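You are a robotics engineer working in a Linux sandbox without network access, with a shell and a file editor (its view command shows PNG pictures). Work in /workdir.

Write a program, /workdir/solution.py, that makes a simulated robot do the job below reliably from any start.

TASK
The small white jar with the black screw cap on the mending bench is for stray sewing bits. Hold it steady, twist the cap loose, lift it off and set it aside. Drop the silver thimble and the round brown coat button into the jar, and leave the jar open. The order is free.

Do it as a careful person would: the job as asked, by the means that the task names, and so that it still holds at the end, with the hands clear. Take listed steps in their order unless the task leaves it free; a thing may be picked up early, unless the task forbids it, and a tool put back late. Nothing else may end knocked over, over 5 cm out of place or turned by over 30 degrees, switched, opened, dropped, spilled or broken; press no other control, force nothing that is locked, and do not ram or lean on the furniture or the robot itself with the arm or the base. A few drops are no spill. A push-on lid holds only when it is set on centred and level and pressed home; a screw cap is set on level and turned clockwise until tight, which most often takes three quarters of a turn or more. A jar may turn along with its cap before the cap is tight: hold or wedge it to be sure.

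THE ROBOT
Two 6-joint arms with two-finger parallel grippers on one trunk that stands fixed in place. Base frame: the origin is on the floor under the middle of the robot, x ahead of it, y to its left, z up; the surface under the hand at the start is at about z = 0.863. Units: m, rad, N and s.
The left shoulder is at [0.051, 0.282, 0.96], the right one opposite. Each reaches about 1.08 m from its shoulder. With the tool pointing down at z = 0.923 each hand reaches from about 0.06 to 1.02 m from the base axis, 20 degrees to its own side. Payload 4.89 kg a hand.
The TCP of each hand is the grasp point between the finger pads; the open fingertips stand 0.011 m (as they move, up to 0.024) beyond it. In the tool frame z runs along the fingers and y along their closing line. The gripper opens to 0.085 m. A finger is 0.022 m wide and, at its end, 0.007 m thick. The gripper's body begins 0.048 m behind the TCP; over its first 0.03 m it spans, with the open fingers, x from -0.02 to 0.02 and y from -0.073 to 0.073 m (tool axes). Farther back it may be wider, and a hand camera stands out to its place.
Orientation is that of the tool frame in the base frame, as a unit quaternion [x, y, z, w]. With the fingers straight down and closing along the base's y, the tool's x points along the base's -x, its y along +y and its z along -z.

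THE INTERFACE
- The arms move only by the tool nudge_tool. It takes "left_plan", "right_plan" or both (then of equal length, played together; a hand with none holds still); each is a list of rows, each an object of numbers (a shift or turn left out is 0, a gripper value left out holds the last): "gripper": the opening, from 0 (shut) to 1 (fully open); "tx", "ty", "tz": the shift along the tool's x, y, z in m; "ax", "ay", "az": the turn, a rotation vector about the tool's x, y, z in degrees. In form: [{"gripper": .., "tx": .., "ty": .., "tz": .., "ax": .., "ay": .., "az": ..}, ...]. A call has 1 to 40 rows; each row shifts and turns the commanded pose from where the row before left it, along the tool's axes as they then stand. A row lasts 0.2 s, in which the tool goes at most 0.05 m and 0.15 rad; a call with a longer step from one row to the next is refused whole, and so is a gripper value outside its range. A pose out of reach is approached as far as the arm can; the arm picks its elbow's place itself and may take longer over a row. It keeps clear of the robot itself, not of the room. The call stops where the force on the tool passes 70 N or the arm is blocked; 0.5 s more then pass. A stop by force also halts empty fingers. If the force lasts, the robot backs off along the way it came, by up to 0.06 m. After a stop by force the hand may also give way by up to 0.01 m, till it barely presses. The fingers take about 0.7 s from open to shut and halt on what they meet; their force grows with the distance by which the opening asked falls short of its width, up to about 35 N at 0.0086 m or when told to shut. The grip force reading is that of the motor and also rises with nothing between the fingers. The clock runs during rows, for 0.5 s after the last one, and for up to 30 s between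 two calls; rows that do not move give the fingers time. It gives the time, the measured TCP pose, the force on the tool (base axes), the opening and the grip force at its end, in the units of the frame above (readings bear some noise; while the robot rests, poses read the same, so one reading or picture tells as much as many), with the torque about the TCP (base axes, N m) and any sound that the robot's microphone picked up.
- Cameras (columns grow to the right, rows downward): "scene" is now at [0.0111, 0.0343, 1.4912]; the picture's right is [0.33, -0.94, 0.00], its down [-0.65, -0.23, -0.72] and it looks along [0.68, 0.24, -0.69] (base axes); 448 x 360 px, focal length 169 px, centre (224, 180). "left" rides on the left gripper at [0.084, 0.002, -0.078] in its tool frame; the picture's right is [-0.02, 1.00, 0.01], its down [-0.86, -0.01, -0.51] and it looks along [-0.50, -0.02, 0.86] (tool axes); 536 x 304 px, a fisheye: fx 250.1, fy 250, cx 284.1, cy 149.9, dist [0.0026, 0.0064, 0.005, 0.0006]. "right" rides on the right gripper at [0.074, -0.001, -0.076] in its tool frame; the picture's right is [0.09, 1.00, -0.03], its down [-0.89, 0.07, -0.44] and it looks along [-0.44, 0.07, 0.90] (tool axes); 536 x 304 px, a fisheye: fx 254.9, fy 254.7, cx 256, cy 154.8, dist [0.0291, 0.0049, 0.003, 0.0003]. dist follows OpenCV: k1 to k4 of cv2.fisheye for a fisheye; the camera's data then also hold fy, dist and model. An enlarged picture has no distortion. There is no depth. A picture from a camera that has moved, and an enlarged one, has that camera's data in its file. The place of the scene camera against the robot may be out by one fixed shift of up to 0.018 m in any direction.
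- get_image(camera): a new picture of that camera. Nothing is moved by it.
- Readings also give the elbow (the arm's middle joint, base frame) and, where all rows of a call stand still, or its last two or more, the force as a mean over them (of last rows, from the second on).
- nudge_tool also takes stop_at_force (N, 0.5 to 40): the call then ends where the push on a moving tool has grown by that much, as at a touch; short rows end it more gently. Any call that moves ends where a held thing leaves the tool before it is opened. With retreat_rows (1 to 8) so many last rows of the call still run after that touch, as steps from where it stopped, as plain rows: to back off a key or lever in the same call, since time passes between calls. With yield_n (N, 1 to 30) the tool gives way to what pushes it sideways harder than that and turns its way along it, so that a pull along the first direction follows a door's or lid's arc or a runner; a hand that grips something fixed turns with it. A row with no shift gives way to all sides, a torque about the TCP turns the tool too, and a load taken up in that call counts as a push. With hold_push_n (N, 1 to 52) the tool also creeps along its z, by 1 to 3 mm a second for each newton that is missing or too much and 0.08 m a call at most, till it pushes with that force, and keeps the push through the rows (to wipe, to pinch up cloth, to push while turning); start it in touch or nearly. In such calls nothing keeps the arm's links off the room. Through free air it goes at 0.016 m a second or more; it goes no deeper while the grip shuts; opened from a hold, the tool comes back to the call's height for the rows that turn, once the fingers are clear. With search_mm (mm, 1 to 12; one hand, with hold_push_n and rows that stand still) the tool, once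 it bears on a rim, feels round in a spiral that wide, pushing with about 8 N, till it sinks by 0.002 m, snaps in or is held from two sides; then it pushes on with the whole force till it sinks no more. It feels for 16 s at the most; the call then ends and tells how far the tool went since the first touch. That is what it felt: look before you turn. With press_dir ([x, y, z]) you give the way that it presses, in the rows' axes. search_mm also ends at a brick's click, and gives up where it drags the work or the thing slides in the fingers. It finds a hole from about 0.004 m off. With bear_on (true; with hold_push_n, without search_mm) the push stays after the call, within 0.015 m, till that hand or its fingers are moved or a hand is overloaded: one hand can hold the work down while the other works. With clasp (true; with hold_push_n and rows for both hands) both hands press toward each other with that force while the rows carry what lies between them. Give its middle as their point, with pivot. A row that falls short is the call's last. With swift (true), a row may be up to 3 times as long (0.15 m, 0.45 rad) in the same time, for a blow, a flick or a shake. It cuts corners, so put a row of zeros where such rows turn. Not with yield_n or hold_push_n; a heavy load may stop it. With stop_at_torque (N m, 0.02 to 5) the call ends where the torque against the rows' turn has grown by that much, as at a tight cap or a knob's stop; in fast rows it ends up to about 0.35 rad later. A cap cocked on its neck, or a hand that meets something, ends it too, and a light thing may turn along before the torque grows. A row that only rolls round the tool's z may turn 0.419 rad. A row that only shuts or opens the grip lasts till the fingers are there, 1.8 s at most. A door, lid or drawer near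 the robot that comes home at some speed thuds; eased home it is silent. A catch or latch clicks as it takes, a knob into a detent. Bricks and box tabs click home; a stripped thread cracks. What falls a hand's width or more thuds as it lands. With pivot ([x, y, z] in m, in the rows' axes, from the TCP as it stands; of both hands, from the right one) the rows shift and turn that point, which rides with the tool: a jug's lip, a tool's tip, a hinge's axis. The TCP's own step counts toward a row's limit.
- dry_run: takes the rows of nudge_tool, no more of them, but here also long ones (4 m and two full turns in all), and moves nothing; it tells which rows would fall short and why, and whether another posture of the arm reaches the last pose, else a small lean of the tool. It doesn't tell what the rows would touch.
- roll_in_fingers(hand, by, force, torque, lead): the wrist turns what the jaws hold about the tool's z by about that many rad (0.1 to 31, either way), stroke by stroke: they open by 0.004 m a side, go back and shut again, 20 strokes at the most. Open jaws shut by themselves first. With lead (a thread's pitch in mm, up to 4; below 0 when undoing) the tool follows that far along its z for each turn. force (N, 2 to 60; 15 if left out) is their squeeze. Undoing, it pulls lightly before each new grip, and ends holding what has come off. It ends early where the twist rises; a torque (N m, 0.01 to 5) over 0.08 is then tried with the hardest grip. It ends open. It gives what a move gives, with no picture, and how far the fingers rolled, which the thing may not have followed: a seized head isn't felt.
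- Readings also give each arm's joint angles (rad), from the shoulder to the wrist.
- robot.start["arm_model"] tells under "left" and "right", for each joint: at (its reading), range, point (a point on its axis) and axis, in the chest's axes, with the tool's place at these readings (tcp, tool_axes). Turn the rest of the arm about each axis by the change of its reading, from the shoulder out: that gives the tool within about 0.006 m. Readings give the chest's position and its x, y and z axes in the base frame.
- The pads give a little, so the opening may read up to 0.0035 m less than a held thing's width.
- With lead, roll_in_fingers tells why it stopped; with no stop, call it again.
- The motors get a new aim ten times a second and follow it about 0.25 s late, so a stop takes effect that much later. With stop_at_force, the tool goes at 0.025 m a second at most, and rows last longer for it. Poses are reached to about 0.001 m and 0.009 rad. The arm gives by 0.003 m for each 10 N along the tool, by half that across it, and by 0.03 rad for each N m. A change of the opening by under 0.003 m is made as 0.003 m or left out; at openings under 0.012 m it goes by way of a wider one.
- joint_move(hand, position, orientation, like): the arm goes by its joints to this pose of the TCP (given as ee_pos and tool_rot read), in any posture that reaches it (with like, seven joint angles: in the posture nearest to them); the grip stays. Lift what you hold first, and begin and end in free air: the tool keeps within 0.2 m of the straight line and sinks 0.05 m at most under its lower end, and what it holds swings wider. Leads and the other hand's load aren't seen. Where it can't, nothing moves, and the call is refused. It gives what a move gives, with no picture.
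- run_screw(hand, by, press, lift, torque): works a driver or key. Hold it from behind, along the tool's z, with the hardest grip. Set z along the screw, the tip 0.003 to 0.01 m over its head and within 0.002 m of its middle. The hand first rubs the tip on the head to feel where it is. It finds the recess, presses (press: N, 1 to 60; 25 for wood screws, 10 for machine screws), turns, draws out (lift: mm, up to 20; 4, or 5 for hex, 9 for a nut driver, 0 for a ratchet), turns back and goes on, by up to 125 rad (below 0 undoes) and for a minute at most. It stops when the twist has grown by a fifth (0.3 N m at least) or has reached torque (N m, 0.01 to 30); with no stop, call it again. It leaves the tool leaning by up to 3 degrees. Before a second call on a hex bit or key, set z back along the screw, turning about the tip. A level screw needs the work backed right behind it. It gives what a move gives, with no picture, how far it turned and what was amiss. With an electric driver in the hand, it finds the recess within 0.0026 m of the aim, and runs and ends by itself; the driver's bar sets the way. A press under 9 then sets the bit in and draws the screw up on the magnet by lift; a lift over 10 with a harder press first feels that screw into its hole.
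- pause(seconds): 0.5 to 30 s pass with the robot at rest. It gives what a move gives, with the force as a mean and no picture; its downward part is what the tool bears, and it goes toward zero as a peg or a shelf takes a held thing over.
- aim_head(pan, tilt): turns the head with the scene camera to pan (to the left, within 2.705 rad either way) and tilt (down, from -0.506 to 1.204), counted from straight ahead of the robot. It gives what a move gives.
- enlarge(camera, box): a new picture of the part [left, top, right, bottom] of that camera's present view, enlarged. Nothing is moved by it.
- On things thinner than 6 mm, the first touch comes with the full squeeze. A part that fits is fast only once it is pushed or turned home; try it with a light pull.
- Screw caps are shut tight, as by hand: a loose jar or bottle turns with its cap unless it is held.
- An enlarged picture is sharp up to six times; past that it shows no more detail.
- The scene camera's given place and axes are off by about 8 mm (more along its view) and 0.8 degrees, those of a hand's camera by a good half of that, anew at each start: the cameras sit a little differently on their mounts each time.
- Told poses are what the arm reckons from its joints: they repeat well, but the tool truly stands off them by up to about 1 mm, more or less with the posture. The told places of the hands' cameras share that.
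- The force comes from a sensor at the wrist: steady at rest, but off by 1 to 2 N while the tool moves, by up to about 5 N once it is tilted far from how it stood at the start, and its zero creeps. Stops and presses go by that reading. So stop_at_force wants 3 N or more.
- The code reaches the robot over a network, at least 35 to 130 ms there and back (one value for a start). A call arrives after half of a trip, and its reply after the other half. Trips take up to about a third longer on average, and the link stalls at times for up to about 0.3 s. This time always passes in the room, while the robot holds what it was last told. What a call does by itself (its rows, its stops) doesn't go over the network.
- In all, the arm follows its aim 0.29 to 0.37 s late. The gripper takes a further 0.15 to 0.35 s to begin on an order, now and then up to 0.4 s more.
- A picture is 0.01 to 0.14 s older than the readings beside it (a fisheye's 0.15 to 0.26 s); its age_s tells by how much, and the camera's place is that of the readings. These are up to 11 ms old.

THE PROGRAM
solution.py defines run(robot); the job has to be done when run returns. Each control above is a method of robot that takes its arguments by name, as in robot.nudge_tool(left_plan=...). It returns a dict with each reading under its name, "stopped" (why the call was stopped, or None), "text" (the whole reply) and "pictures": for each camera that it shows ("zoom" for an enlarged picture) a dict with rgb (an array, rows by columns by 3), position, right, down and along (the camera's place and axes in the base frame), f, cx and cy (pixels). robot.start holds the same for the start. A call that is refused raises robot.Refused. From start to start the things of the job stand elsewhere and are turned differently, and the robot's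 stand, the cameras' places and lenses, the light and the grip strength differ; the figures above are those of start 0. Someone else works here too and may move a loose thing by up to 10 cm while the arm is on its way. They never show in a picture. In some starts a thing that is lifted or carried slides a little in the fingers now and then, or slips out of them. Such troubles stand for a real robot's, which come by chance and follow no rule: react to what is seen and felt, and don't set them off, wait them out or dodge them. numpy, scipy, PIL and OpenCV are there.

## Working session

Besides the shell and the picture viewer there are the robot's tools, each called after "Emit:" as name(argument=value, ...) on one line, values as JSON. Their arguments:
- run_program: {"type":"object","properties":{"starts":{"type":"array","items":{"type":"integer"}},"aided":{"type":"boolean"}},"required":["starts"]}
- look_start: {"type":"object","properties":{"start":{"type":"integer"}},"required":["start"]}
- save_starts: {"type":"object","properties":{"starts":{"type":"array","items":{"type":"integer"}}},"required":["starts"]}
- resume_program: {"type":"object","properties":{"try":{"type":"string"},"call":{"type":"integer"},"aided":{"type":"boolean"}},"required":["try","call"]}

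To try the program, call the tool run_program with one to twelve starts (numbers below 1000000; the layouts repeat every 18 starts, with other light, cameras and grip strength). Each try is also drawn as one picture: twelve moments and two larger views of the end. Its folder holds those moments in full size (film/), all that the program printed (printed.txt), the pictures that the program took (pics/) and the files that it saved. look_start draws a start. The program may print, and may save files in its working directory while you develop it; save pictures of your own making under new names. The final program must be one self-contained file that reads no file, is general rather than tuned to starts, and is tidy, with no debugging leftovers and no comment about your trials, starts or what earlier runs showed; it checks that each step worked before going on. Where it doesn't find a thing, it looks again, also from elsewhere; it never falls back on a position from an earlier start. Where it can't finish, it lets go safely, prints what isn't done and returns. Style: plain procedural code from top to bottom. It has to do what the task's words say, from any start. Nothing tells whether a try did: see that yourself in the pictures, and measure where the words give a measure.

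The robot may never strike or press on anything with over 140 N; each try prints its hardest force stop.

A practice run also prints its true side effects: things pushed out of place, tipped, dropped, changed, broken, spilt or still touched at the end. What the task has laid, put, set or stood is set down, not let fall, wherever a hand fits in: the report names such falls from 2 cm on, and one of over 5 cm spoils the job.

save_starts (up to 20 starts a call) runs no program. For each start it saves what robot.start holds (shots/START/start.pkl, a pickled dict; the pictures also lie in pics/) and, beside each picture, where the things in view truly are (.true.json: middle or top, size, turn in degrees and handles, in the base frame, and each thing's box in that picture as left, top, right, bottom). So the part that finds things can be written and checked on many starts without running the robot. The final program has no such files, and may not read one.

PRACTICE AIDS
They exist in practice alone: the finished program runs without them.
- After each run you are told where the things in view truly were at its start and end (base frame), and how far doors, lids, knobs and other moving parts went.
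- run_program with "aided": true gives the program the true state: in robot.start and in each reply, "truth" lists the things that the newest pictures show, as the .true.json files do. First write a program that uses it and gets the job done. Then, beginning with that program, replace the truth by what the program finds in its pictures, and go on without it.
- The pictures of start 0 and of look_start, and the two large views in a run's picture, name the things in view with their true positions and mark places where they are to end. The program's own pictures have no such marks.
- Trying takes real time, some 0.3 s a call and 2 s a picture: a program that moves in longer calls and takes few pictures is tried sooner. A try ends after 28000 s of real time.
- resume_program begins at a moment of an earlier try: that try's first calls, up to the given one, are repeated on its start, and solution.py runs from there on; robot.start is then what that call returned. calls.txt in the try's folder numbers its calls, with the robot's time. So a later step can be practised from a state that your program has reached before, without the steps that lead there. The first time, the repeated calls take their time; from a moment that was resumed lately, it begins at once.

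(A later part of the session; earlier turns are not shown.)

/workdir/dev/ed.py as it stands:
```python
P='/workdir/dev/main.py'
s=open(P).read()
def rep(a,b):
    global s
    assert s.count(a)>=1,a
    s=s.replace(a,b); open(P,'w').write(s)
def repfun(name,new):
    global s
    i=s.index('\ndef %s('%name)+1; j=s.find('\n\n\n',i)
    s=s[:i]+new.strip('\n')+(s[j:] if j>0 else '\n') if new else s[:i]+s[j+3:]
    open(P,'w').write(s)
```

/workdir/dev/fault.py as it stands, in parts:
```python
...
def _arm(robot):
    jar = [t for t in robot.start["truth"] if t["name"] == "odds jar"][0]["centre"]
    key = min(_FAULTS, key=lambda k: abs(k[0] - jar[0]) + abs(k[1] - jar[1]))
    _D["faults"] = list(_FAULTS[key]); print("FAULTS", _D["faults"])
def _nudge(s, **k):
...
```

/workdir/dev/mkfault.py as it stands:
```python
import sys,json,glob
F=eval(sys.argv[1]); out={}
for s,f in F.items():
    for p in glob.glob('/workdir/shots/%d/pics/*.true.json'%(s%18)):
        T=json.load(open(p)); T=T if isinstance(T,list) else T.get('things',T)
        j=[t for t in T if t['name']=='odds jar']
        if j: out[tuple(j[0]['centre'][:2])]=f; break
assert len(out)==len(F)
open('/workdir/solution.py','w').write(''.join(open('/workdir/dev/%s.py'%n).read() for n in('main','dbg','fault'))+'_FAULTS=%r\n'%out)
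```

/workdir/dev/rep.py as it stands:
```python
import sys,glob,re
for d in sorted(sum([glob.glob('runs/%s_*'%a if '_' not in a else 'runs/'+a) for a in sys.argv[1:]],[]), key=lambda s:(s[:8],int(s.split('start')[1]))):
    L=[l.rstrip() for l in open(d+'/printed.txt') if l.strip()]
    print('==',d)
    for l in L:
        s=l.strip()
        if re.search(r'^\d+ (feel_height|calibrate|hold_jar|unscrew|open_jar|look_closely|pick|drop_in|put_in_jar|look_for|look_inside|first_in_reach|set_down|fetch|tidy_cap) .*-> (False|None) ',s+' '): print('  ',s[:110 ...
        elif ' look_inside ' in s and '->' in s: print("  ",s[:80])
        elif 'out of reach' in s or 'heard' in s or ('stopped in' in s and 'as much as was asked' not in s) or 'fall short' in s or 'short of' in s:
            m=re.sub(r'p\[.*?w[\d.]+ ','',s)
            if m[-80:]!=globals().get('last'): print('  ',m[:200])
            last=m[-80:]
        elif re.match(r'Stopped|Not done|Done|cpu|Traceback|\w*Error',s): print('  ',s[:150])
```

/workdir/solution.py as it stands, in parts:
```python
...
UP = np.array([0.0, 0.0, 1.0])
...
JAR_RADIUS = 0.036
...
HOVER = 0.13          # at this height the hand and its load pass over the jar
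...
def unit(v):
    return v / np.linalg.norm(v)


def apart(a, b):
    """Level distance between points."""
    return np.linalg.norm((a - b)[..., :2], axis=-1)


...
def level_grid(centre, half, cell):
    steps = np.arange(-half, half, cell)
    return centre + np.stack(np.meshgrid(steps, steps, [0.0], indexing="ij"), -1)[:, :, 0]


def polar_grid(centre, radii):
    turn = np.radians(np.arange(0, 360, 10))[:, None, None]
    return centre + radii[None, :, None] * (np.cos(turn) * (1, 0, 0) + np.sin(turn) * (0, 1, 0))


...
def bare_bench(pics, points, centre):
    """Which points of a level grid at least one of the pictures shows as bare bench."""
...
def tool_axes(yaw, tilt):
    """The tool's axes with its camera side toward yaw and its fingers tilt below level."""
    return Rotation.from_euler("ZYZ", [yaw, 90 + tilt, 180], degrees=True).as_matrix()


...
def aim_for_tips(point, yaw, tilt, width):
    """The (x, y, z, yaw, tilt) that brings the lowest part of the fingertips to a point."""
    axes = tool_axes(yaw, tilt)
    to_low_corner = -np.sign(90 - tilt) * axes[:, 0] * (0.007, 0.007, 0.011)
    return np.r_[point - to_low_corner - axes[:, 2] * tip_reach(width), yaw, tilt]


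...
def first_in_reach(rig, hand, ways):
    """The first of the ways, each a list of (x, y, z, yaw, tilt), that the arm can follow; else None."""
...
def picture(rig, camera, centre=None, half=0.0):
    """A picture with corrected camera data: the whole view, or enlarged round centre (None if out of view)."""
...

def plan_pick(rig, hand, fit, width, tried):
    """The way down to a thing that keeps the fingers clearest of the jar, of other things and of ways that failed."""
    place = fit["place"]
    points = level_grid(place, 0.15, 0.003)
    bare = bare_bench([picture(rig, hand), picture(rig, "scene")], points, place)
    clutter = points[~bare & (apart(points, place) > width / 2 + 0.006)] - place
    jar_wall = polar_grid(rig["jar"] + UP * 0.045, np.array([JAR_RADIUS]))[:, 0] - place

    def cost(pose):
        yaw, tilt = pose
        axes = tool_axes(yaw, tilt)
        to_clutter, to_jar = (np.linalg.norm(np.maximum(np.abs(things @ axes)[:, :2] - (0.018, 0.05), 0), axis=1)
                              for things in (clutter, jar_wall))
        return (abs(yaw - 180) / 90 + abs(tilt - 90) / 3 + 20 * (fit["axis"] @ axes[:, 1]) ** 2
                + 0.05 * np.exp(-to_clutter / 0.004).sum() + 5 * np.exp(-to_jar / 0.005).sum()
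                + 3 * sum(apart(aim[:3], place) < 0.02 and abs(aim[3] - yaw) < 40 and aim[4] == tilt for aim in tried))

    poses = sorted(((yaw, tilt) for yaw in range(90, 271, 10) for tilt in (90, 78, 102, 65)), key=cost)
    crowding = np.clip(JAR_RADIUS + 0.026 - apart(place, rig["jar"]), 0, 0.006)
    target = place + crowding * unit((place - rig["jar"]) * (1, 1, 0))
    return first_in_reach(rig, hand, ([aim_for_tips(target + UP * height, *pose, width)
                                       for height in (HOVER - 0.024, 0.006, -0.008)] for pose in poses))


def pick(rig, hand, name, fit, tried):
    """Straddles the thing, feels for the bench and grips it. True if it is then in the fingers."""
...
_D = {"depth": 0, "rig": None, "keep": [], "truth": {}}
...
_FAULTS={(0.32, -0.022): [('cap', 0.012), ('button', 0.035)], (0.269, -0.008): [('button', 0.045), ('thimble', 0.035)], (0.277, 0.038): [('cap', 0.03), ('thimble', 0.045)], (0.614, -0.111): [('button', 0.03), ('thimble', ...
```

Emit:
run_program(starts=[19,20,21,23,25,26], aided=true)

```text
start 19: the program ran to its end; ended at 297 s after 252 calls; force stops 0; side effects: none; picture: runs/017_start19/film.png
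truly, at the start (base frame, m): odds jar middle [0.32, -0.022, 0.888], turned 174.0 degrees; thimble middle [0.383, -0.026, 0.861], turned 12.0 degrees; coat button middle [0.387, 0.013, 0.853], turned -67.0 degrees; sewing machine handwheel middle [0.792, -0.212, 1.062], turned to 0.0 degrees (shut 0.0, open 360.0); bobbin winder middle [0.765, -0.133, 1.129], slid to 0.0 (shut 0.0, open 0.014); thread tension dial middle [0.744, 0.07, 1.087], turned to 90.0 degrees (shut 0.0, open 180.0); heat press clamp lever middle [0.759, 0.344, 1.065], turned to 100.0 degrees (shut 0.0, open 100.0); sewing machine run switch middle [0.729, -0.144, 0.977], turned to -10.0 degrees (shut -10.0, open 10.0); label text dial middle [0.802, -0.395, 0.922], turned to 0.0 degrees (shut 0.0, open 180.0); lint roller middle [0.619, -0.452, 0.877], turned -115.0 degrees; empty bobbin middle [0.558, -0.255, 0.858], turned 154.0 degrees; label print button middle [0.785, -0.464, 0.915], slid to -0.0 (shut 0.0, open 0.003); thread spool middle [0.485, -0.263, 0.877], turned -148.0 degrees; sewing tape measure middle [0.49, -0.414, 0.86], turned -68.0 degrees; thread spool middle [0.551, -0.177, 0.877], turned -166.0 degrees; sewing machine power switch middle [0.704, -0.166, 0.89], turned to -10.0 degrees (shut -10.0, open 10.0)
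truly, at the end (base frame, m): 
truly, parts that move: sewing machine handwheel turns from 0 (shut) to 360 (open) degrees: 0 at the start, 0 to 0 on the way, -0 at the end; bobbin winder slides from 0 (shut) to 14 (open) mm: 0 at the start, 0 to 0 on the way, 0 at the end; thread tension dial turns from 0 (shut) to 180 (open) degrees: 90 at the start, 90 to 90 on the way, 90 at the end; heat press clamp lever turns from 0 (shut) to 100 (open) degrees: 100 at the start, 100 to 100 on the way, 100 at the end; sewing machine run switch turns from -10 (shut) to 10 (open) degrees: -10 at the start, -10 to -10 on the way, -10 at the end; label text dial turns from 0 (shut) to 180 (open) degrees: 0 at the start, 0 to 0 on the way, 0 at the end; label print button slides from 0 (shut) to 3 (open) mm: -0 at the start, -0 to -0 on the way, -0 at the end; sewing machine power switch turns from -10 (shut) to 10 (open) degrees: -10 at the start, -10 to -10 on the way, -10 at the end

start 20: the program ran to its end; ended at 624 s after 890 calls; force stops 0; side effects: none; picture: runs/017_start20/film.png
truly, at the start (base frame, m): odds jar middle [0.269, -0.008, 0.89], turned -167.0 degrees; thimble middle [0.434, -0.161, 0.863], turned 110.0 degrees; coat button middle [0.393, 0.176, 0.855], turned 140.0 degrees; thread tension dial middle [0.707, 0.09, 1.088], turned to 90.0 degrees (shut 0.0, open 180.0); bobbin winder middle [0.737, -0.112, 1.131], slid to 0.0 (shut 0.0, open 0.014); heat press clamp lever middle [0.712, 0.364, 1.066], turned to 100.0 degrees (shut 0.0, open 100.0); sewing machine handwheel middle [0.767, -0.19, 1.063], turned to 0.0 degrees (shut 0.0, open 360.0); presser foot lever middle [0.762, 0.207, 1.017], slid to 0.0002 (shut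 0.0, open 0.015); needle bar middle [0.744, 0.168, 0.982], slid to -0.0 (shut 0.0, open 0.014); sewing machine run switch middle [0.701, -0.125, 0.978], turned to -10.0 degrees (shut -10.0, open 10.0); shuttle cover middle [0.675, 0.167, 0.894], turned to -0.0 degrees (shut 0.0, open 80.0); thread spool middle [0.785, -0.032, 1.148], turned -180.0 degrees; thread spool middle [0.541, -0.191, 0.878], turned 179.0 degrees; cocktail napkin middle [0.552, 0.124, 0.854], its own corners [[0.466, 0.219, 0.854], [0.455, 0.043, 0.854], [0.633, 0.031, 0.854], [0.643, 0.208, 0.854]], 100% lying open; thread spool middle [0.473, -0.242, 0.878], turned 164.0 degrees; iron-on patch middle [0.487, 0.332, 0.854], turned -108.0 degrees
truly, at the end (base frame, m): odds jar middle [0.261, -0.019, 0.89], turned -169.0 degrees; thimble middle [0.276, -0.014, 0.867], turned 80.0 degrees; coat button middle [0.293, 0.012, 0.855], turned 178.0 degrees; thread spool middle [0.473, -0.242, 0.878], turned 164.0 degrees; iron-on patch middle [0.487, 0.332, 0.854], turned -108.0 degrees; odds jar cap middle [0.341, -0.118, 0.861], turned 83.0 degrees; empty bobbin middle [0.536, -0.291, 0.859], turned -178.0 degrees; thread spool middle [0.541, -0.191, 0.878], turned 179.0 degrees; lint roller middle [0.561, -0.505, 0.879], turned 151.0 degrees; sewing tape measure middle [0.59, -0.352, 0.861], turned -67.0 degrees; heat press clamp lever middle [0.712, 0.364, 1.066], turned to 100.0 degrees (shut 0.0, open 100.0); iron-on patch middle [0.607, 0.308, 0.854], turned -170.0 degrees; denim offcut middle [0.529, 0.523, 0.855], its own corners [[0.458, 0.594, 0.855], [0.46, 0.457, 0.856], [0.597, 0.454, 0.854], [0.595, 0.591, 0.856]], 100% lying open; heat press dial middle [0.613, 0.452, 0.884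], turned to 0.0 degrees (shut 0.0, open 200.0); size tab middle [0.401, -0.034, 0.856], turned -39.0 degrees; empty bobbin middle [0.591, -0.18, 0.859], turned 176.0 degrees
truly, parts that move: thread tension dial turns from 0 (shut) to 180 (open) degrees: 90 at the start, 90 to 90 on the way, 90 at the end; bobbin winder slides from 0 (shut) to 14 (open) mm: 0 at the start, 0 to 0 on the way, 0 at the end; heat press clamp lever turns from 0 (shut) to 100 (open) degrees: 100 at the start, 100 to 100 on the way, 100 at the end; sewing machine handwheel turns from 0 (shut) to 360 (open) degrees: 0 at the start, 0 to 0 on the way, 0 at the end; presser foot lever slides from 0 (shut) to 15 (open) mm: 0.2 at the start, 0.2 to 0.2 on the way, 0.2 at the end; needle bar slides from 0 (shut) to 14 (open) mm: -0 at the start, -0 to -0 on the way, -0 at the end; sewing machine run switch turns from -10 (shut) to 10 (open) degrees: -10 at the start, -10 to -10 on the way, -10 at the end; shuttle cover turns from 0 (shut) to 80 (open) degrees: -0 at the start, -0 to -0 on the way, -0 at the end

start 21: the program ran to its end; ended at 292 s after 224 calls; force stops 0; side effects: none; picture: runs/017_start21/film.png
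truly, at the start (base frame, m): odds jar middle [0.277, 0.038, 0.891], turned -178.0 degrees; thimble middle [0.372, -0.263, 0.864], turned -79.0 degrees; coat button middle [0.355, 0.365, 0.856], turned -130.0 degrees; thread spool middle [0.496, -0.099, 0.879], turned -177.0 degrees; thread tension dial middle [0.735, 0.165, 1.089], turned to 90.0 degrees (shut 0.0, open 180.0); size tab middle [0.403, -0.081, 0.855], turned -136.0 degrees; thread spool middle [0.531, -0.217, 0.879], turned 145.0 degrees; bobbin winder middle [0.769, -0.037, 1.131], slid to 0.0 (shut 0.0, open 0.014); empty bobbin middle [0.565, -0.105, 0.86], turned 130.0 degrees; odds jar cap middle [0.277, 0.038, 0.923], turned -178.0 degrees; sewing machine run switch middle [0.734, -0.05, 0.979], turned to -10.0 degrees (shut -10.0, open 10.0); heat press clamp lever middle [0.734, 0.439, 1.067], turned to 100.0 degrees (shut 0.0, open 100.0); coat button middle [0.436, 0.033, 0.856], turned -178.0 degrees; empty bobbin middle [0.591, -0.206, 0.86], turned -132.0 degrees; sewing machine handwheel middle [0.801, -0.114, 1.064], turned to 0.0 degrees (shut 0.0, open 360.0); presser foot lever middle [0.787, 0.283, 1.017], slid to 0.0002 (shut 0.0, open 0.015)
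truly, at the end (base frame, m): odds jar middle [0.276, 0.039, 0.891], turned -179.0 degrees; thimble middle [0.284, 0.051, 0.866], turned 154.0 degrees; coat button middle [0.28, 0.028, 0.86], turned -129.0 degrees; odds jar cap middle [0.324, -0.17, 0.862], turned -55.0 degrees; sewing tape measure middle [0.517, -0.291, 0.862], turned 50.0 degrees; thread spool middle [0.531, -0.217, 0.879], turned 145.0 degrees; iron-on patch middle [0.499, 0.455, 0.855], turned 159.0 degrees; lint roller middle [0.619, -0.391, 0.88], turned 172.0 degrees; iron-on patch middle [0.564, 0.405, 0.855], turned 177.0 degrees; size tab middle [0.403, -0.081, 0.855], turned -136.0 degrees; thread spool middle [0.496, -0.099, 0.879], turned -177.0 degrees; empty bobbin middle [0.591, -0.206, 0.86], turned -132.0 degrees; cocktail napkin middle [0.579, 0.195, 0.855], its own corners [[0.491, 0.289, 0.855], [0.485, 0.112, 0.855], [0.662, 0.104, 0.855], [0.668, 0.281, 0.855]], 100% lying open; coat button middle [0.436, 0.033, 0.856], turned -178.0 degrees; heat press clamp lever middle [0.734, 0.439, 1.067], turned to 100.0 degrees (shut 0.0, open 100.0); denim offcut middle [0.548, 0.594, 0.856], its own corners [[0.475, 0.664, 0.855], [0.48, 0.526, 0.856], [0.617, 0.527, 0.855], [0.612, 0.664, 0.857]], 100% lying open
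truly, parts that move: thread tension dial turns from 0 (shut) to 180 (open) degrees: 90 at the start, 90 to 90 on the way, 90 at the end; bobbin winder slides from 0 (shut) to 14 (open) mm: 0 at the start, 0 to 0 on the way, 0 at the end; sewing machine run switch turns from -10 (shut) to 10 (open) degrees: -10 at the start, -10 to -10 on the way, -10 at the end; heat press clamp lever turns from 0 (shut) to 100 (open) degrees: 100 at the start, 100 to 100 on the way, 100 at the end; sewing machine handwheel turns from 0 (shut) to 360 (open) degrees: 0 at the start, 0 to 0 on the way, 0 at the end; presser foot lever slides from 0 (shut) to 15 (open) mm: 0.2 at the start, 0.2 to 0.2 on the way, 0.2 at the end; heat press dial turns from 0 (shut) to 200 (open) degrees: 0 at the start, 0 to 0 on the way, 0 at the end; stitch count dial turns from 0 (shut) to 90 (open) degrees: 0 at the start, 0 to 0 on the way, 0 at the end

start 23: the program ran to its end; ended at 307 s after 224 calls; force stops 0; side effects: none; picture: runs/017_start23/film.png
truly, at the start (base frame, m): odds jar middle [0.614, -0.111, 0.892], turned 175.0 degrees; thimble middle [0.7, -0.251, 0.866], turned 135.0 degrees; coat button middle [0.464, 0.232, 0.857], turned 142.0 degrees; odds jar cap middle [0.614, -0.111, 0.925], turned 175.0 degrees
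truly, at the end (base frame, m): odds jar middle [0.613, -0.111, 0.892], turned 174.0 degrees; thimble middle [0.612, -0.108, 0.873], turned 136.0 degrees; coat button middle [0.612, -0.112, 0.861], turned -37.0 degrees; iron-on patch middle [0.76, 0.347, 0.857], turned 165.0 degrees; odds jar cap middle [0.612, -0.24, 0.863], turned 63.0 degrees; thread spool middle [0.801, -0.32, 0.881], turned -118.0 degrees; heat press clamp lever middle [0.942, 0.333, 1.069], turned to 100.0 degrees (shut 0.0, open 100.0); iron-on patch middle [0.8, 0.283, 0.857], turned 153.0 degrees; denim offcut middle [0.744, 0.472, 0.857], its own corners [[0.665, 0.535, 0.857], [0.682, 0.399, 0.858], [0.818, 0.411, 0.857], [0.802, 0.547, 0.858]], 100% lying open; heat press dial middle [0.835, 0.41, 0.887], turned to 0.0 degrees (shut 0.0, open 200.0); lint roller middle [0.869, -0.55, 0.881], turned 147.0 degrees; thread spool middle [0.796, -0.217, 0.881], turned 154.0 degrees; size tab middle [0.749, -0.183, 0.856], turned -138.0 degrees; sewing tape measure middle [0.888, -0.435, 0.863], turned -99.0 degrees; empty bobbin middle [0.899, -0.295, 0.862], turned 175.0 degrees; cocktail napkin middle [0.808, 0.077, 0.856], its own corners [[0.713, 0.163, 0.856], [0.721, -0.013, 0.856], [0.898, -0.006, 0.857], [0.89, 0.171, 0.857]], 100% lying open
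truly, parts that move: heat press clamp lever turns from 0 (shut) to 100 (open) degrees: 100 at the start, 100 to 100 on the way, 100 at the end; heat press dial turns from 0 (shut) to 200 (open) degrees: 0 at the start, 0 to 0 on the way, 0 at the end; heat press switch turns from -10 (shut) to 10 (open) degrees: -10 at the start, -10 to -10 on the way, -10 at the end; presser foot lever slides from 0 (shut) to 15 (open) mm: 0.2 at the start, 0.2 to 0.2 on the way, 0.2 at the end; shuttle cover turns from 0 (shut) to 80 (open) degrees: -0 at the start, -0 to -0 on the way, -0 at the end; stitch count dial turns from 0 (shut) to 90 (open) degrees: 0 at the start, 0 to 0 on the way, 0 at the end; sewing machine run switch turns from -10 (shut) to 10 (open) degrees: -10 at the start, -10 to -10 on the way, -10 at the end; sewing machine power switch turns from -10 (shut) to 10 (open) degrees: -10 at the start, -10 to -10 on the way, -10 at the end

start 25: the program ran to its end; ended at 303 s after 478 calls; force stops 0; side effects: none; picture: runs/017_start25/film.png
truly, at the start (base frame, m): odds jar middle [0.387, -0.043, 0.904], turned 172.0 degrees; thimble middle [0.46, -0.266, 0.877], turned 132.0 degrees; coat button middle [0.417, 0.138, 0.869], turned -130.0 degrees; heat press clamp lever middle [0.74, 0.357, 1.081], turned to 100.0 degrees (shut 0.0, open 100.0); presser foot lever middle [0.79, 0.2, 1.031], slid to 0.0002 (shut 0.0, open 0.015); cocktail napkin middle [0.58, 0.116, 0.868], its own corners [[0.494, 0.211, 0.868], [0.484, 0.035, 0.868], [0.661, 0.024, 0.869], [0.671, 0.2, 0.869]], 100% lying open; shuttle cover middle [0.703, 0.16, 0.908], turned to -0.0 degrees (shut 0.0, open 80.0); iron-on patch middle [0.559, 0.311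, 0.869], turned 151.0 degrees; odds jar cap middle [0.387, -0.043, 0.937], turned 172.0 degrees; thread spool middle [0.504, -0.202, 0.893], turned -147.0 degrees; thread spool middle [0.814, -0.039, 1.163], turned -179.0 degrees; bobbin winder middle [0.766, -0.12, 1.145], slid to 0.0 (shut 0.0, open 0.014); iron-on patch middle [0.599, 0.412, 0.869], turned 137.0 degrees; thread spool middle [0.515, -0.291, 0.893], turned 167.0 degrees; sewing machine middle [0.794, 0.011, 1.025], turned -89.0 degrees; coat button middle [0.57, -0.042, 0.869], turned -179.0 degrees
truly, at the end (base frame, m): odds jar middle [0.388, -0.044, 0.904], turned 174.0 degrees; thimble middle [0.404, -0.034, 0.88], turned 69.0 degrees; coat button middle [0.379, -0.051, 0.873], turned -30.0 degrees; thread spool middle [0.515, -0.291, 0.893], turned 167.0 degrees; thread spool middle [0.504, -0.202, 0.893], turned -147.0 degrees; iron-on patch middle [0.559, 0.311, 0.869], turned 151.0 degrees; lint roller middle [0.569, -0.521, 0.894], turned -173.0 degrees; sewing tape measure middle [0.595, -0.414, 0.875], turned -82.0 degrees; heat press clamp lever middle [0.74, 0.357, 1.081], turned to 100.0 degrees (shut 0.0, open 100.0); iron-on patch middle [0.599, 0.412, 0.869], turned 137.0 degrees; empty bobbin middle [0.575, -0.178, 0.874], turned 171.0 degrees; empty bobbin middle [0.632, -0.291, 0.874], turned 129.0 degrees; size tab middle [0.541, -0.143, 0.868], turned -111.0 degrees; heat press dial middle [0.64, 0.444, 0.899], turned to 0.0 degrees (shut 0.0, open 200.0); odds jar cap middle [0.506, -0.115, 0.875], turned -59.0 degrees; denim offcut middle [0.556, 0.515, 0.87], its own corners [[0.485, 0.586, 0.869], [0.487, 0.449, 0.87], [0.624, 0.447, 0.869], [0.622, 0.584, 0.87]],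 100% lying open
truly, parts that move: heat press clamp lever turns from 0 (shut) to 100 (open) degrees: 100 at the start, 100 to 100 on the way, 100 at the end; presser foot lever slides from 0 (shut) to 15 (open) mm: 0.2 at the start, 0.2 to 0.2 on the way, 0.2 at the end; shuttle cover turns from 0 (shut) to 80 (open) degrees: -0 at the start, -0 to -0 on the way, -0 at the end; bobbin winder slides from 0 (shut) to 14 (open) mm: 0 at the start, 0 to 0 on the way, 0 at the end; heat press dial turns from 0 (shut) to 200 (open) degrees: 0 at the start, 0 to 0 on the way, 0 at the end; sewing machine run switch turns from -10 (shut) to 10 (open) degrees: -10 at the start, -10 to -10 on the way, -10 at the end; stitch count dial turns from 0 (shut) to 90 (open) degrees: 0 at the start, 0 to 0 on the way, 0 at the end; sewing machine power switch turns from -10 (shut) to 10 (open) degrees: -10 at the start, -10 to -10 on the way, -10 at the end

start 26: the program ran to its end; ended at 258 s after 210 calls; force stops 0; side effects: none; picture: runs/017_start26/film.png
truly, at the start (base frame, m): odds jar middle [0.393, -0.001, 0.896], turned -171.0 degrees; thimble middle [0.327, -0.191, 0.87], turned -131.0 degrees; coat button middle [0.305, -0.037, 0.861], turned 19.0 degrees; odds jar cap middle [0.393, -0.001, 0.929], turned -171.0 degrees; sewing tape measure middle [0.49, -0.335, 0.867], turned -85.0 degrees; thread spool middle [0.489, -0.17, 0.885], turned -178.0 degrees; lint roller middle [0.635, -0.387, 0.886], turned 133.0 degrees; thread tension dial middle [0.728, 0.153, 1.095], turned to 90.0 degrees (shut 0.0, open 180.0); empty bobbin middle [0.58, -0.203, 0.866], turned -168.0 degrees; thread spool middle [0.502, -0.119, 0.885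], turned -133.0 degrees; coat button middle [0.549, 0.025, 0.861], turned -179.0 degrees; bobbin winder middle [0.761, -0.05, 1.137], slid to 0.0 (shut 0.0, open 0.014); sewing machine handwheel middle [0.792, -0.127, 1.07], turned to 0.0 degrees (shut 0.0, open 360.0); size tab middle [0.521, -0.045, 0.861], turned -117.0 degrees; empty bobbin middle [0.635, -0.186, 0.866], turned -123.0 degrees; cocktail napkin middle [0.572, 0.183, 0.861], its own corners [[0.485, 0.278, 0.861], [0.477, 0.101, 0.861], [0.655, 0.092, 0.861], [0.662, 0.269, 0.861]], 100% lying open
truly, at the end (base frame, m): odds jar middle [0.391, -0.001, 0.896], turned -173.0 degrees; thimble middle [0.404, -0.009, 0.872], turned -10.0 degrees; coat button middle [0.375, -0.01, 0.865], turned 15.0 degrees; sewing tape measure middle [0.49, -0.335, 0.867], turned -85.0 degrees; thread spool middle [0.489, -0.17, 0.885], turned -178.0 degrees; iron-on patch middle [0.533, 0.399, 0.861], turned -179.0 degrees; odds jar cap middle [0.397, -0.133, 0.867], turned 77.0 degrees; lint roller middle [0.635, -0.387, 0.886], turned 133.0 degrees; thread spool middle [0.502, -0.119, 0.885], turned -133.0 degrees; empty bobbin middle [0.58, -0.203, 0.866], turned -168.0 degrees; iron-on patch middle [0.593, 0.409, 0.861], turned -167.0 degrees; cocktail napkin middle [0.572, 0.183, 0.861], its own corners [[0.485, 0.278, 0.861], [0.477, 0.101, 0.861], [0.655, 0.092, 0.861], [0.662, 0.269, 0.861]], 100% lying open; heat press clamp lever middle [0.729, 0.426, 1.073], turned to 100.0 degrees (shut 0.0, open 100.0); thread tension dial middle [0.728, 0.153, 1.095], turned to 90.0 degrees (shut 0.0, open 180.0); empty bobbin middle [0.635, -0.186, 0.866], turned -123.0 degrees; heat press dial middle [0.628, 0.512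, 0.891], turned to 0.0 degrees (shut 0.0, open 200.0)
truly, parts that move: thread tension dial turns from 0 (shut) to 180 (open) degrees: 90 at the start, 90 to 90 on the way, 90 at the end; bobbin winder slides from 0 (shut) to 14 (open) mm: 0 at the start, 0 to 0 on the way, 0 at the end; sewing machine handwheel turns from 0 (shut) to 360 (open) degrees: 0 at the start, 0 to 0 on the way, 0 at the end; heat press clamp lever turns from 0 (shut) to 100 (open) degrees: 100 at the start, 100 to 100 on the way, 100 at the end; heat press dial turns from 0 (shut) to 200 (open) degrees: 0 at the start, 0 to 0 on the way, 0 at the end; shuttle cover turns from 0 (shut) to 80 (open) degrees: -0 at the start, -0 to -0 on the way, -0 at the end; stitch count dial turns from 0 (shut) to 90 (open) degrees: 0 at the start, 0 to 0 on the way, 0 at the end; sewing machine run switch turns from -10 (shut) to 10 (open) degrees: -10 at the start, -10 to -10 on the way, -10 at the end
```

```bash
cd /workdir; python dev/rep.py 017 | cut -c1-130 | grep -v "look_inside" | awk '{k=$2 $3 $4 $5 $6; if ($2=="look_for") {n++} else {if(n) print "   look_for x" n; n=0; print}}'; for s in 19 20 25; do echo == $s; grep -A3 INJECT runs/017_start$s/printed.txt | grep "INJ\|TRUE"; done; grep "TRUE \(thimble\|coat\|odds jar cap\)" runs/017_start19/printed.txt | tail -4; tail -3 runs/017_start19/calls.txt
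```

```text
== runs/017_start19
   118 set_down  right list3[ 0.3131 -0.1517  0.8509] -> None
   look_for x1
   Done: the thimble and the button are in the open jar.
   cpu 10
== runs/017_start20
   look_for x2
   228 pick  left button fit(button 0.80 [0.3028 0.0289 0.8531]) list0 -> False
   look_for x2
   272 pick  left button fit(button 0.81 [0.3029 0.0231 0.8531]) list1[  0.3089   0.0359   0.8845 230.      65.  
   look_for x2
   315 pick  left button fit(button 0.71 [0.303  0.0182 0.8531]) list2[  0.3089   0.0359   0.8845 230.      65.  
   look_for x2
   358 pick  left button fit(button 0.71 [0.2995 0.0177 0.8531]) list3[  0.3089   0.0359   0.8845 230.      65.  
   look_for x2
   401 pick  left button fit(button 0.71 [0.2989 0.0153 0.8531]) list4 -> False
   look_for x2
   445 pick  left button fit(button 0.71 [0.2961 0.0146 0.8531]) list5 -> False
   look_for x2
   490 pick  left button fit(button 0.69 [0.2947 0.0126 0.8531]) list6 -> False
   look_for x2
   534 pick  left button fit(button 0.76 [0.2921 0.0132 0.8531]) list7 -> False
   537 fetch  button [0.3051 0.0262 0.9831] True -> None
   537 put_in_jar  button -> False
   Not done: the brown button isn't seen in the jar
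   cpu 38
== runs/017_start21
   117 set_down  right list3[ 0.3143 -0.1036  0.8538] -> None
   Done: the thimble and the button are in the open jar.
   cpu 9
== runs/017_start23
   Done: the thimble and the button are in the open jar.
   cpu 9
== runs/017_start25
   116 set_down  right list3[ 0.3866 -0.1732  0.867 ] -> None
   look_for x9
   262 fetch  button [ 0.4041 -0.026   0.997 ] True -> None
   262 put_in_jar  button -> False
   Not done: the brown button isn't seen in the jar
   cpu 18
== runs/017_start26
   look_for x1
   214 pick  right thimble fit(thimble 0.76 [ 0.3271 -0.1912  0.8593]) list0 -> False
   Done: the thimble and the button are in the open jar.
   cpu 9
== 19
INJECT cap 0.012 1
INJECT button 0.035 4
== 20
INJECT button 0.045 9
TRUE coat button ([0.303, 0.03, 0.855], 0) 169.0
INJECT thimble 0.035 6
TRUE thimble ([0.378, -0.034, 0.864], 4) 111.0
== 25
INJECT cap 0.06 3
INJECT button 0.028 9
TRUE coat button ([0.404, -0.026, 0.942], 0) -133.0
TRUE odds jar cap ([0.378, -0.25, 0.918], 180) -80.0
TRUE odds jar cap ([0.378, -0.25, 0.859], 180) -80.0
TRUE coat button ([0.685, 0.001, 0.853], 0) -144.0
TRUE coat button ([0.685, 0.0, 0.959], 0) -144.0
250 294.0 s enlarge
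251 294.2 s enlarge
252 296.9 s nudge_tool
```

View /workdir/runs/017_start19/film.png

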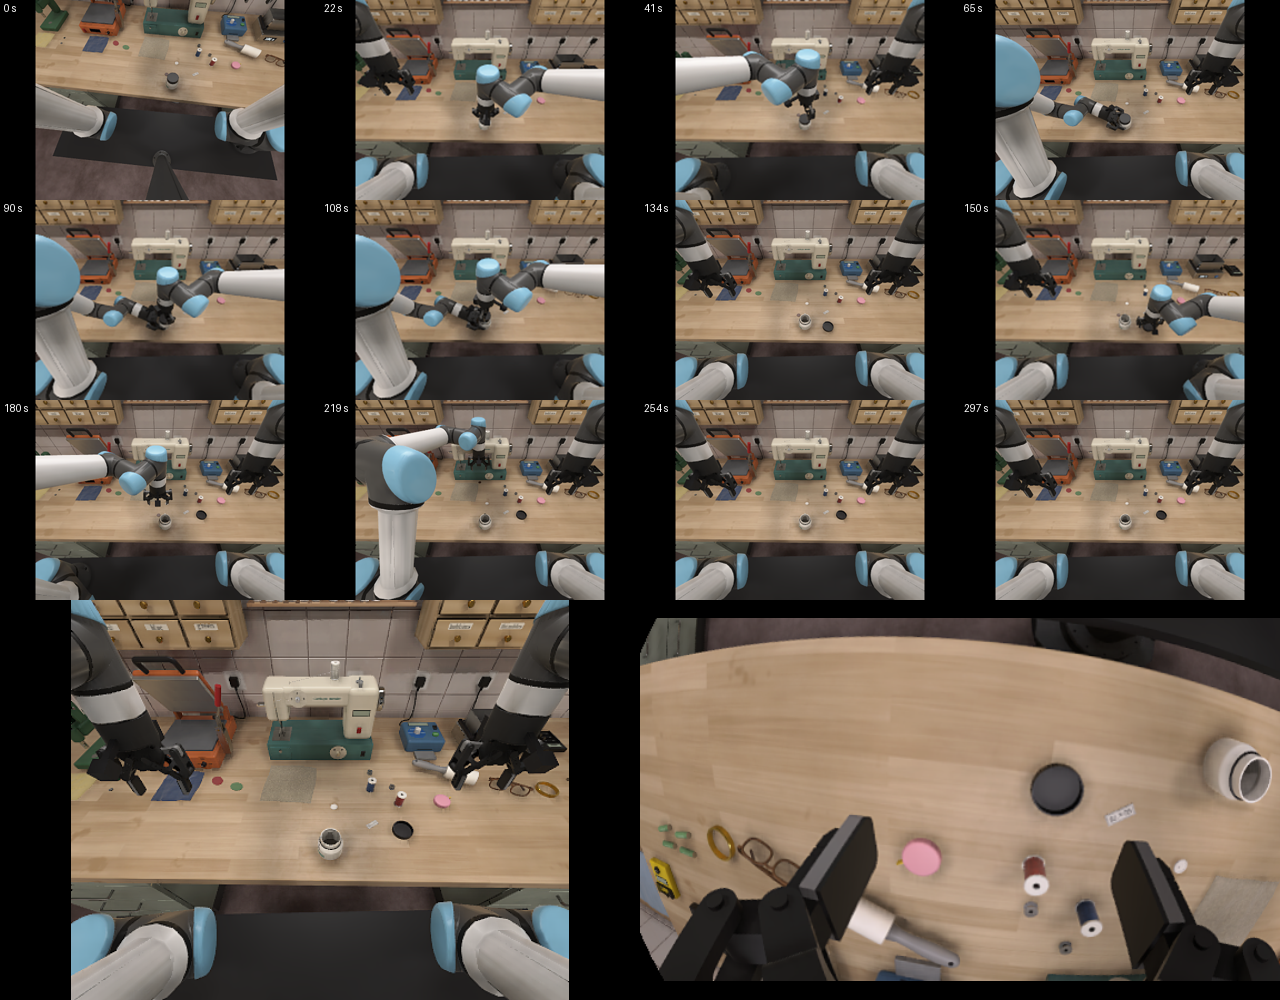

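```bash
cd /workdir; grep -B14 "pick  left button.*False" runs/017_start20/printed.txt | grep -v "match\|recognise\|darkness\|look_clo" | head -60 | sed 's/\["stopped.*/STOP/' | cut -c1-190
```

```text
    > pick  left button fit(button 0.80 [0.3028 0.0289 0.8531]) list0
      206 first_in_reach  left <genexpr> -> list3[  0.3089   0.0359   0.9845 230.      65.    ] 
      208 set_grip  left 0.0360 -> None p[0.3023, 0.0306, 0.9834] F[-0.4, -0.4, 0.0] Tz-0.01 w0.036 
      211 move  left [  0.3089   0.0359   0.9845 230.      65.    ] 0.0050 8 -> True p[0.3091, 0.0369, 0.9844] F[0.4, -1.1, 0.6] Tz-0.04 w0.036 
      216 move  left [  0.3089   0.0359   0.8845 230.      65.    ] 0.0050 5 -> True p[0.3094, 0.0361, 0.8851] F[0.7, -1.2, 1.3] Tz-0.04 w0.036 
      219 move  left [  0.3089   0.0359   0.8705 230.      65.    ] 0.0010 4 -> False p[0.3091, 0.0364, 0.8791] F[0.9, -1.2, 1.4] Tz-0.06 w0.036 STOP
      220 move  left [0.3089 0.0359 0.8796] -> True p[0.3091, 0.0364, 0.8792] F[0.4, -1.2, 1.6] Tz-0.04 w0.036 
TRUE coat button ([0.303, 0.025, 0.855], 1) 170.0
      222 set_grip  left 0.0000 -> None p[0.3095, 0.0367, 0.8817] F[1.1, 0.1, 7.1] Tz-0.07 w0.0 
TRUE coat button ([0.303, 0.024, 0.855], 0) 170.0
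      224 set_grip  left 0.0360 -> None p[0.3096, 0.0367, 0.882] F[1.2, -0.7, 0.6] Tz-0.05 w0.036 
      226 move  left [0.3089 0.0359 0.9831] -> True p[0.3088, 0.0369, 0.9834] F[0.7, -0.7, 0.2] Tz-0.04 w0.036 
      228 set_grip  left 0.0850 -> None p[0.3089, 0.0369, 0.9834] F[0.7, -0.5, 0.7] Tz-0.04 w0.0852 
    228 pick  left button fit(button 0.80 [0.3028 0.0289 0.8531]) list0 -> False 
--
    > pick  left button fit(button 0.81 [0.3029 0.0231 0.8531]) list1[  0.3089   0.0359   0.8845 230.      65.    ]
      249 first_in_reach  left <genexpr> -> list3[  0.3093   0.0298   0.9845 230.      65.    ] 
      251 set_grip  left 0.0360 -> None p[0.3035, 0.0251, 0.9833] F[-0.3, -0.2, 0.1] Tz0.0 w0.0356 
      255 move  left [  0.3093   0.0298   0.9845 230.      65.    ] 0.0050 8 -> True p[0.3097, 0.0315, 0.9848] F[1.0, -0.8, 0.7] Tz-0.04 w0.0356 
      260 move  left [  0.3093   0.0298   0.8845 230.      65.    ] 0.0050 5 -> True p[0.3096, 0.0307, 0.8857] F[0.5, -0.8, 1.2] Tz-0.02 w0.0356 
      263 move  left [  0.3093   0.0298   0.8705 230.      65.    ] 0.0010 4 -> False p[0.3096, 0.0307, 0.8794] F[0.9, -1.0, 1.0] Tz-0.06 w0.0356 STOP
      264 move  left [0.3093 0.0298 0.8799] -> True p[0.3096, 0.0307, 0.8794] F[0.8, -0.6, 1.2] Tz-0.04 w0.0356 
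TRUE odds jar ([0.268, -0.009, 0.89], 0) -167.0
TRUE coat button ([0.303, 0.019, 0.855], 1) 171.0
      266 set_grip  left 0.0000 -> None p[0.3104, 0.0308, 0.8817] F[2.0, 0.1, 6.2] Tz-0.05 w0.0 
TRUE coat button ([0.303, 0.019, 0.855], 0) 171.0
      268 set_grip  left 0.0360 -> None p[0.3104, 0.0309, 0.8819] F[0.7, -0.5, 0.8] Tz-0.02 w0.036 
      270 move  left [0.3093 0.0298 0.9831] -> True p[0.3097, 0.0313, 0.9833] F[0.9, -0.7, 0.1] Tz-0.05 w0.036 
      272 set_grip  left 0.0850 -> None p[0.3097, 0.0313, 0.9833] F[0.6, -0.9, 0.3] Tz-0.04 w0.0852 
    272 pick  left button fit(button 0.81 [0.3029 0.0231 0.8531]) list1[  0.3089   0.0359   0.8845 230.      65.    ] -> False 
--
    > pick  left button fit(button 0.71 [0.303  0.0182 0.8531]) list2[  0.3089   0.0359   0.8845 230.      65.    ]
      293 first_in_reach  left <genexpr> -> list3[  0.3102   0.0242   0.9845 220.      65.    ] 
      295 set_grip  left 0.0360 -> None p[0.3026, 0.0209, 0.9835] F[-0.2, -0.5, 0.0] Tz-0.02 w0.036 
      299 move  left [  0.3102   0.0242   0.9845 220.      65.    ] 0.0050 8 -> True p[0.3104, 0.0257, 0.9846] F[0.4, -1.5, 0.6] Tz-0.05 w0.036 
      304 move  left [  0.3102   0.0242   0.8845 220.      65.    ] 0.0050 5 -> True p[0.3107, 0.0253, 0.8855] F[1.1, -0.8, 0.8] Tz-0.05 w0.036 
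      306 move  left [  0.3102   0.0242   0.8705 220.      65.    ] 0.0010 4 -> False p[0.311, 0.0252, 0.8793] F[0.8, -0.6, 1.5] Tz-0.03 w0.036 STOP
      308 move  left [0.3102 0.0242 0.8798] -> True p[0.3109, 0.0251, 0.8793] F[1.2, -1.1, 1.1] Tz-0.05 w0.036 
TRUE odds jar ([0.267, -0.011, 0.89], 0) -168.0
TRUE coat button ([0.3, 0.018, 0.855], 1) 174.0
      309 set_grip  left 0.0000 -> None p[0.3112, 0.0257, 0.8817] F[1.8, -0.1, 5.3] Tz-0.07 w0.0 
TRUE coat button ([0.3, 0.018, 0.855], 0) 174.0
      311 set_grip  left 0.0360 -> None p[0.3112, 0.0256, 0.8819] F[0.8, -0.9, 0.5] Tz-0.05 w0.036 
      313 move  left [0.3102 0.0242 0.9831] -> True p[0.3105, 0.026, 0.9834] F[1.2, -0.9, 0.2] Tz-0.07 w0.036 
      315 set_grip  left 0.0850 -> None p[0.3105, 0.026, 0.9833] F[1.5, -0.6, 0.0] Tz-0.07 w0.0852 
    315 pick  left button fit(button 0.71 [0.303  0.0182 0.8531]) list2[  0.3089   0.0359   0.8845 230.      65.    ] -> False 
--
    > pick  left button fit(button 0.71 [0.2995 0.0177 0.8531]) list3[  0.3089   0.0359   0.8845 230.      65.    ]
      336 first_in_reach  left <genexpr> -> list3[  0.3061   0.0243   0.9845 230.      65.    ] 
      338 set_grip  left 0.0360 -> None p[0.2993, 0.0209, 0.9827] F[0.5, -0.6, -0.2] Tz0.02 w0.0364 
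      342 move  left [  0.3061   0.0243   0.9845 230.      65.    ] 0.0050 8 -> True p[0.3064, 0.0261, 0.9836] F[1.0, -1.1, 0.5] Tz-0.05 w0.0364 
      347 move  left [  0.3061   0.0243   0.8845 230.      65.    ] 0.0050 5 -> True p[0.3067, 0.0257, 0.885] F[1.2, -1.1, 1.0] Tz-0.07 w0.0364 
      350 move  left [  0.3061   0.0243   0.8705 230.      65.    ] 0.0010 4 -> False p[0.3067, 0.0258, 0.8794] F[1.0, -1.0, 1.5] Tz-0.04 w0.0364 STOP
      351 move  left [0.3061 0.0243 0.8799] -> True p[0.3067, 0.0258, 0.8794] F[1.1, -1.0, 1.4] Tz-0.04 w0.0364 
TRUE odds jar ([0.265, -0.013, 0.89], 0) -167.0
TRUE coat button ([0.3, 0.016, 0.855], 1) 174.0
      353 set_grip  left 0.0000 -> None p[0.3074, 0.0264, 0.8817] F[1.3, -0.1, 6.5] Tz-0.04 w0.0 
TRUE coat button ([0.299, 0.016, 0.855], 0) 174.0
      354 set_grip  left 0.0360 -> None p[0.3074, 0.0264, 0.8819] F[0.9, -1.1, 0.2] Tz-0.05 w0.036 
      356 move  left [0.3061 0.0243 0.9831] -> True p[0.3061, 0.0264, 0.9829] F[1.4, -1.2, 0.2] Tz-0.08 w0.036 
```

```bash
cd /workdir/dev; python - <<'EOF'
from ed import *
repfun('plan_pick','''
def plan_pick(rig, hand, fit, width, tried):
    """The way down to a thing that keeps the fingers clearest of the jar, of other things and of ways that failed."""
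    place = fit["place"]
    points = level_grid(place, 0.15, 0.003)
    bare = bare_bench([picture(rig, hand), picture(rig, "scene")], points, place)
    clutter = points[~bare & (apart(points, place) > width / 2 + 0.006)]
    jar_wall = polar_grid(rig["jar"] + UP * 0.045, np.array([JAR_RADIUS]))[:, 0]
    # Upright fingers meet the bench with their whole width, so they may stand off a little from the jar.
    crowding = np.clip(JAR_RADIUS + 0.026 - apart(place, rig["jar"]), 0, 0.006)
    targets = {90: place + crowding * unit((place - rig["jar"]) * (1, 1, 0)), 78: place, 102: place, 65: place}

    def cost(pose):
        yaw, tilt = pose
        axes = tool_axes(yaw, tilt)
        offsets = (np.abs((things - targets[tilt]) @ axes)[:, :2] for things in (clutter, jar_wall))
        to_clutter, to_jar = (np.linalg.norm(np.maximum(offset - (0.018, 0.05), 0), axis=1) for offset in offsets)
        return (abs(yaw - 180) / 90 + abs(tilt - 90) / 3 + 20 * (fit["axis"] @ axes[:, 1]) ** 2
                + 0.05 * np.exp(-to_clutter / 0.004).sum() + 5 * np.exp(-to_jar / 0.005).sum()
                + 3 * sum(apart(aim[:3], place) < 0.02 and abs(aim[3] - yaw) < 40 and aim[4] == tilt for aim in tried))

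    poses = sorted(((yaw, tilt) for yaw in range(90, 271, 10) for tilt in targets), key=cost)
    return first_in_reach(rig, hand, ([aim_for_tips(targets[tilt] + UP * height, yaw, tilt, width)
                                       for height in (HOVER - 0.024, 0.006, -0.008)] for yaw, tilt in poses))
''')
EOF
cd ..; python - <<'EOF'
p='/workdir/dev/mkfault.py'; s=open(p).read()
s=s.replace("+'_FAULTS",".replace('for tilt in targets)','for tilt in _D.get(\"tilts\") or targets)')+'_FAULTS"); open(p,'w').write(s)
p='/workdir/dev/fault.py'; s=open(p).read()
s=s.replace('_D["faults"] = list(_FAULTS[key]);','_D["faults"] = [f for f in _FAULTS[key] if f[0] != "tilt"]; _D["tilts"] = [f[1] for f in _FAULTS[key] if f[0] == "tilt"];'); open(p,'w').write(s)
EOF
python dev/mkfault.py '{2:[("button",0.045),("thimble",0.035)],9:[("tilt",65)],6:[("tilt",78)],7:[("tilt",102)]}'; tail -1 solution.py; grep -c '_D.get("tilts")' solution.py
```

```text
_FAULTS={(0.269, -0.008): [('button', 0.045), ('thimble', 0.035)], (0.364, 0.016): [('tilt', 65)], (0.373, -0.112): [('tilt', 78)], (0.387, -0.043): [('tilt', 102)]}
1
```

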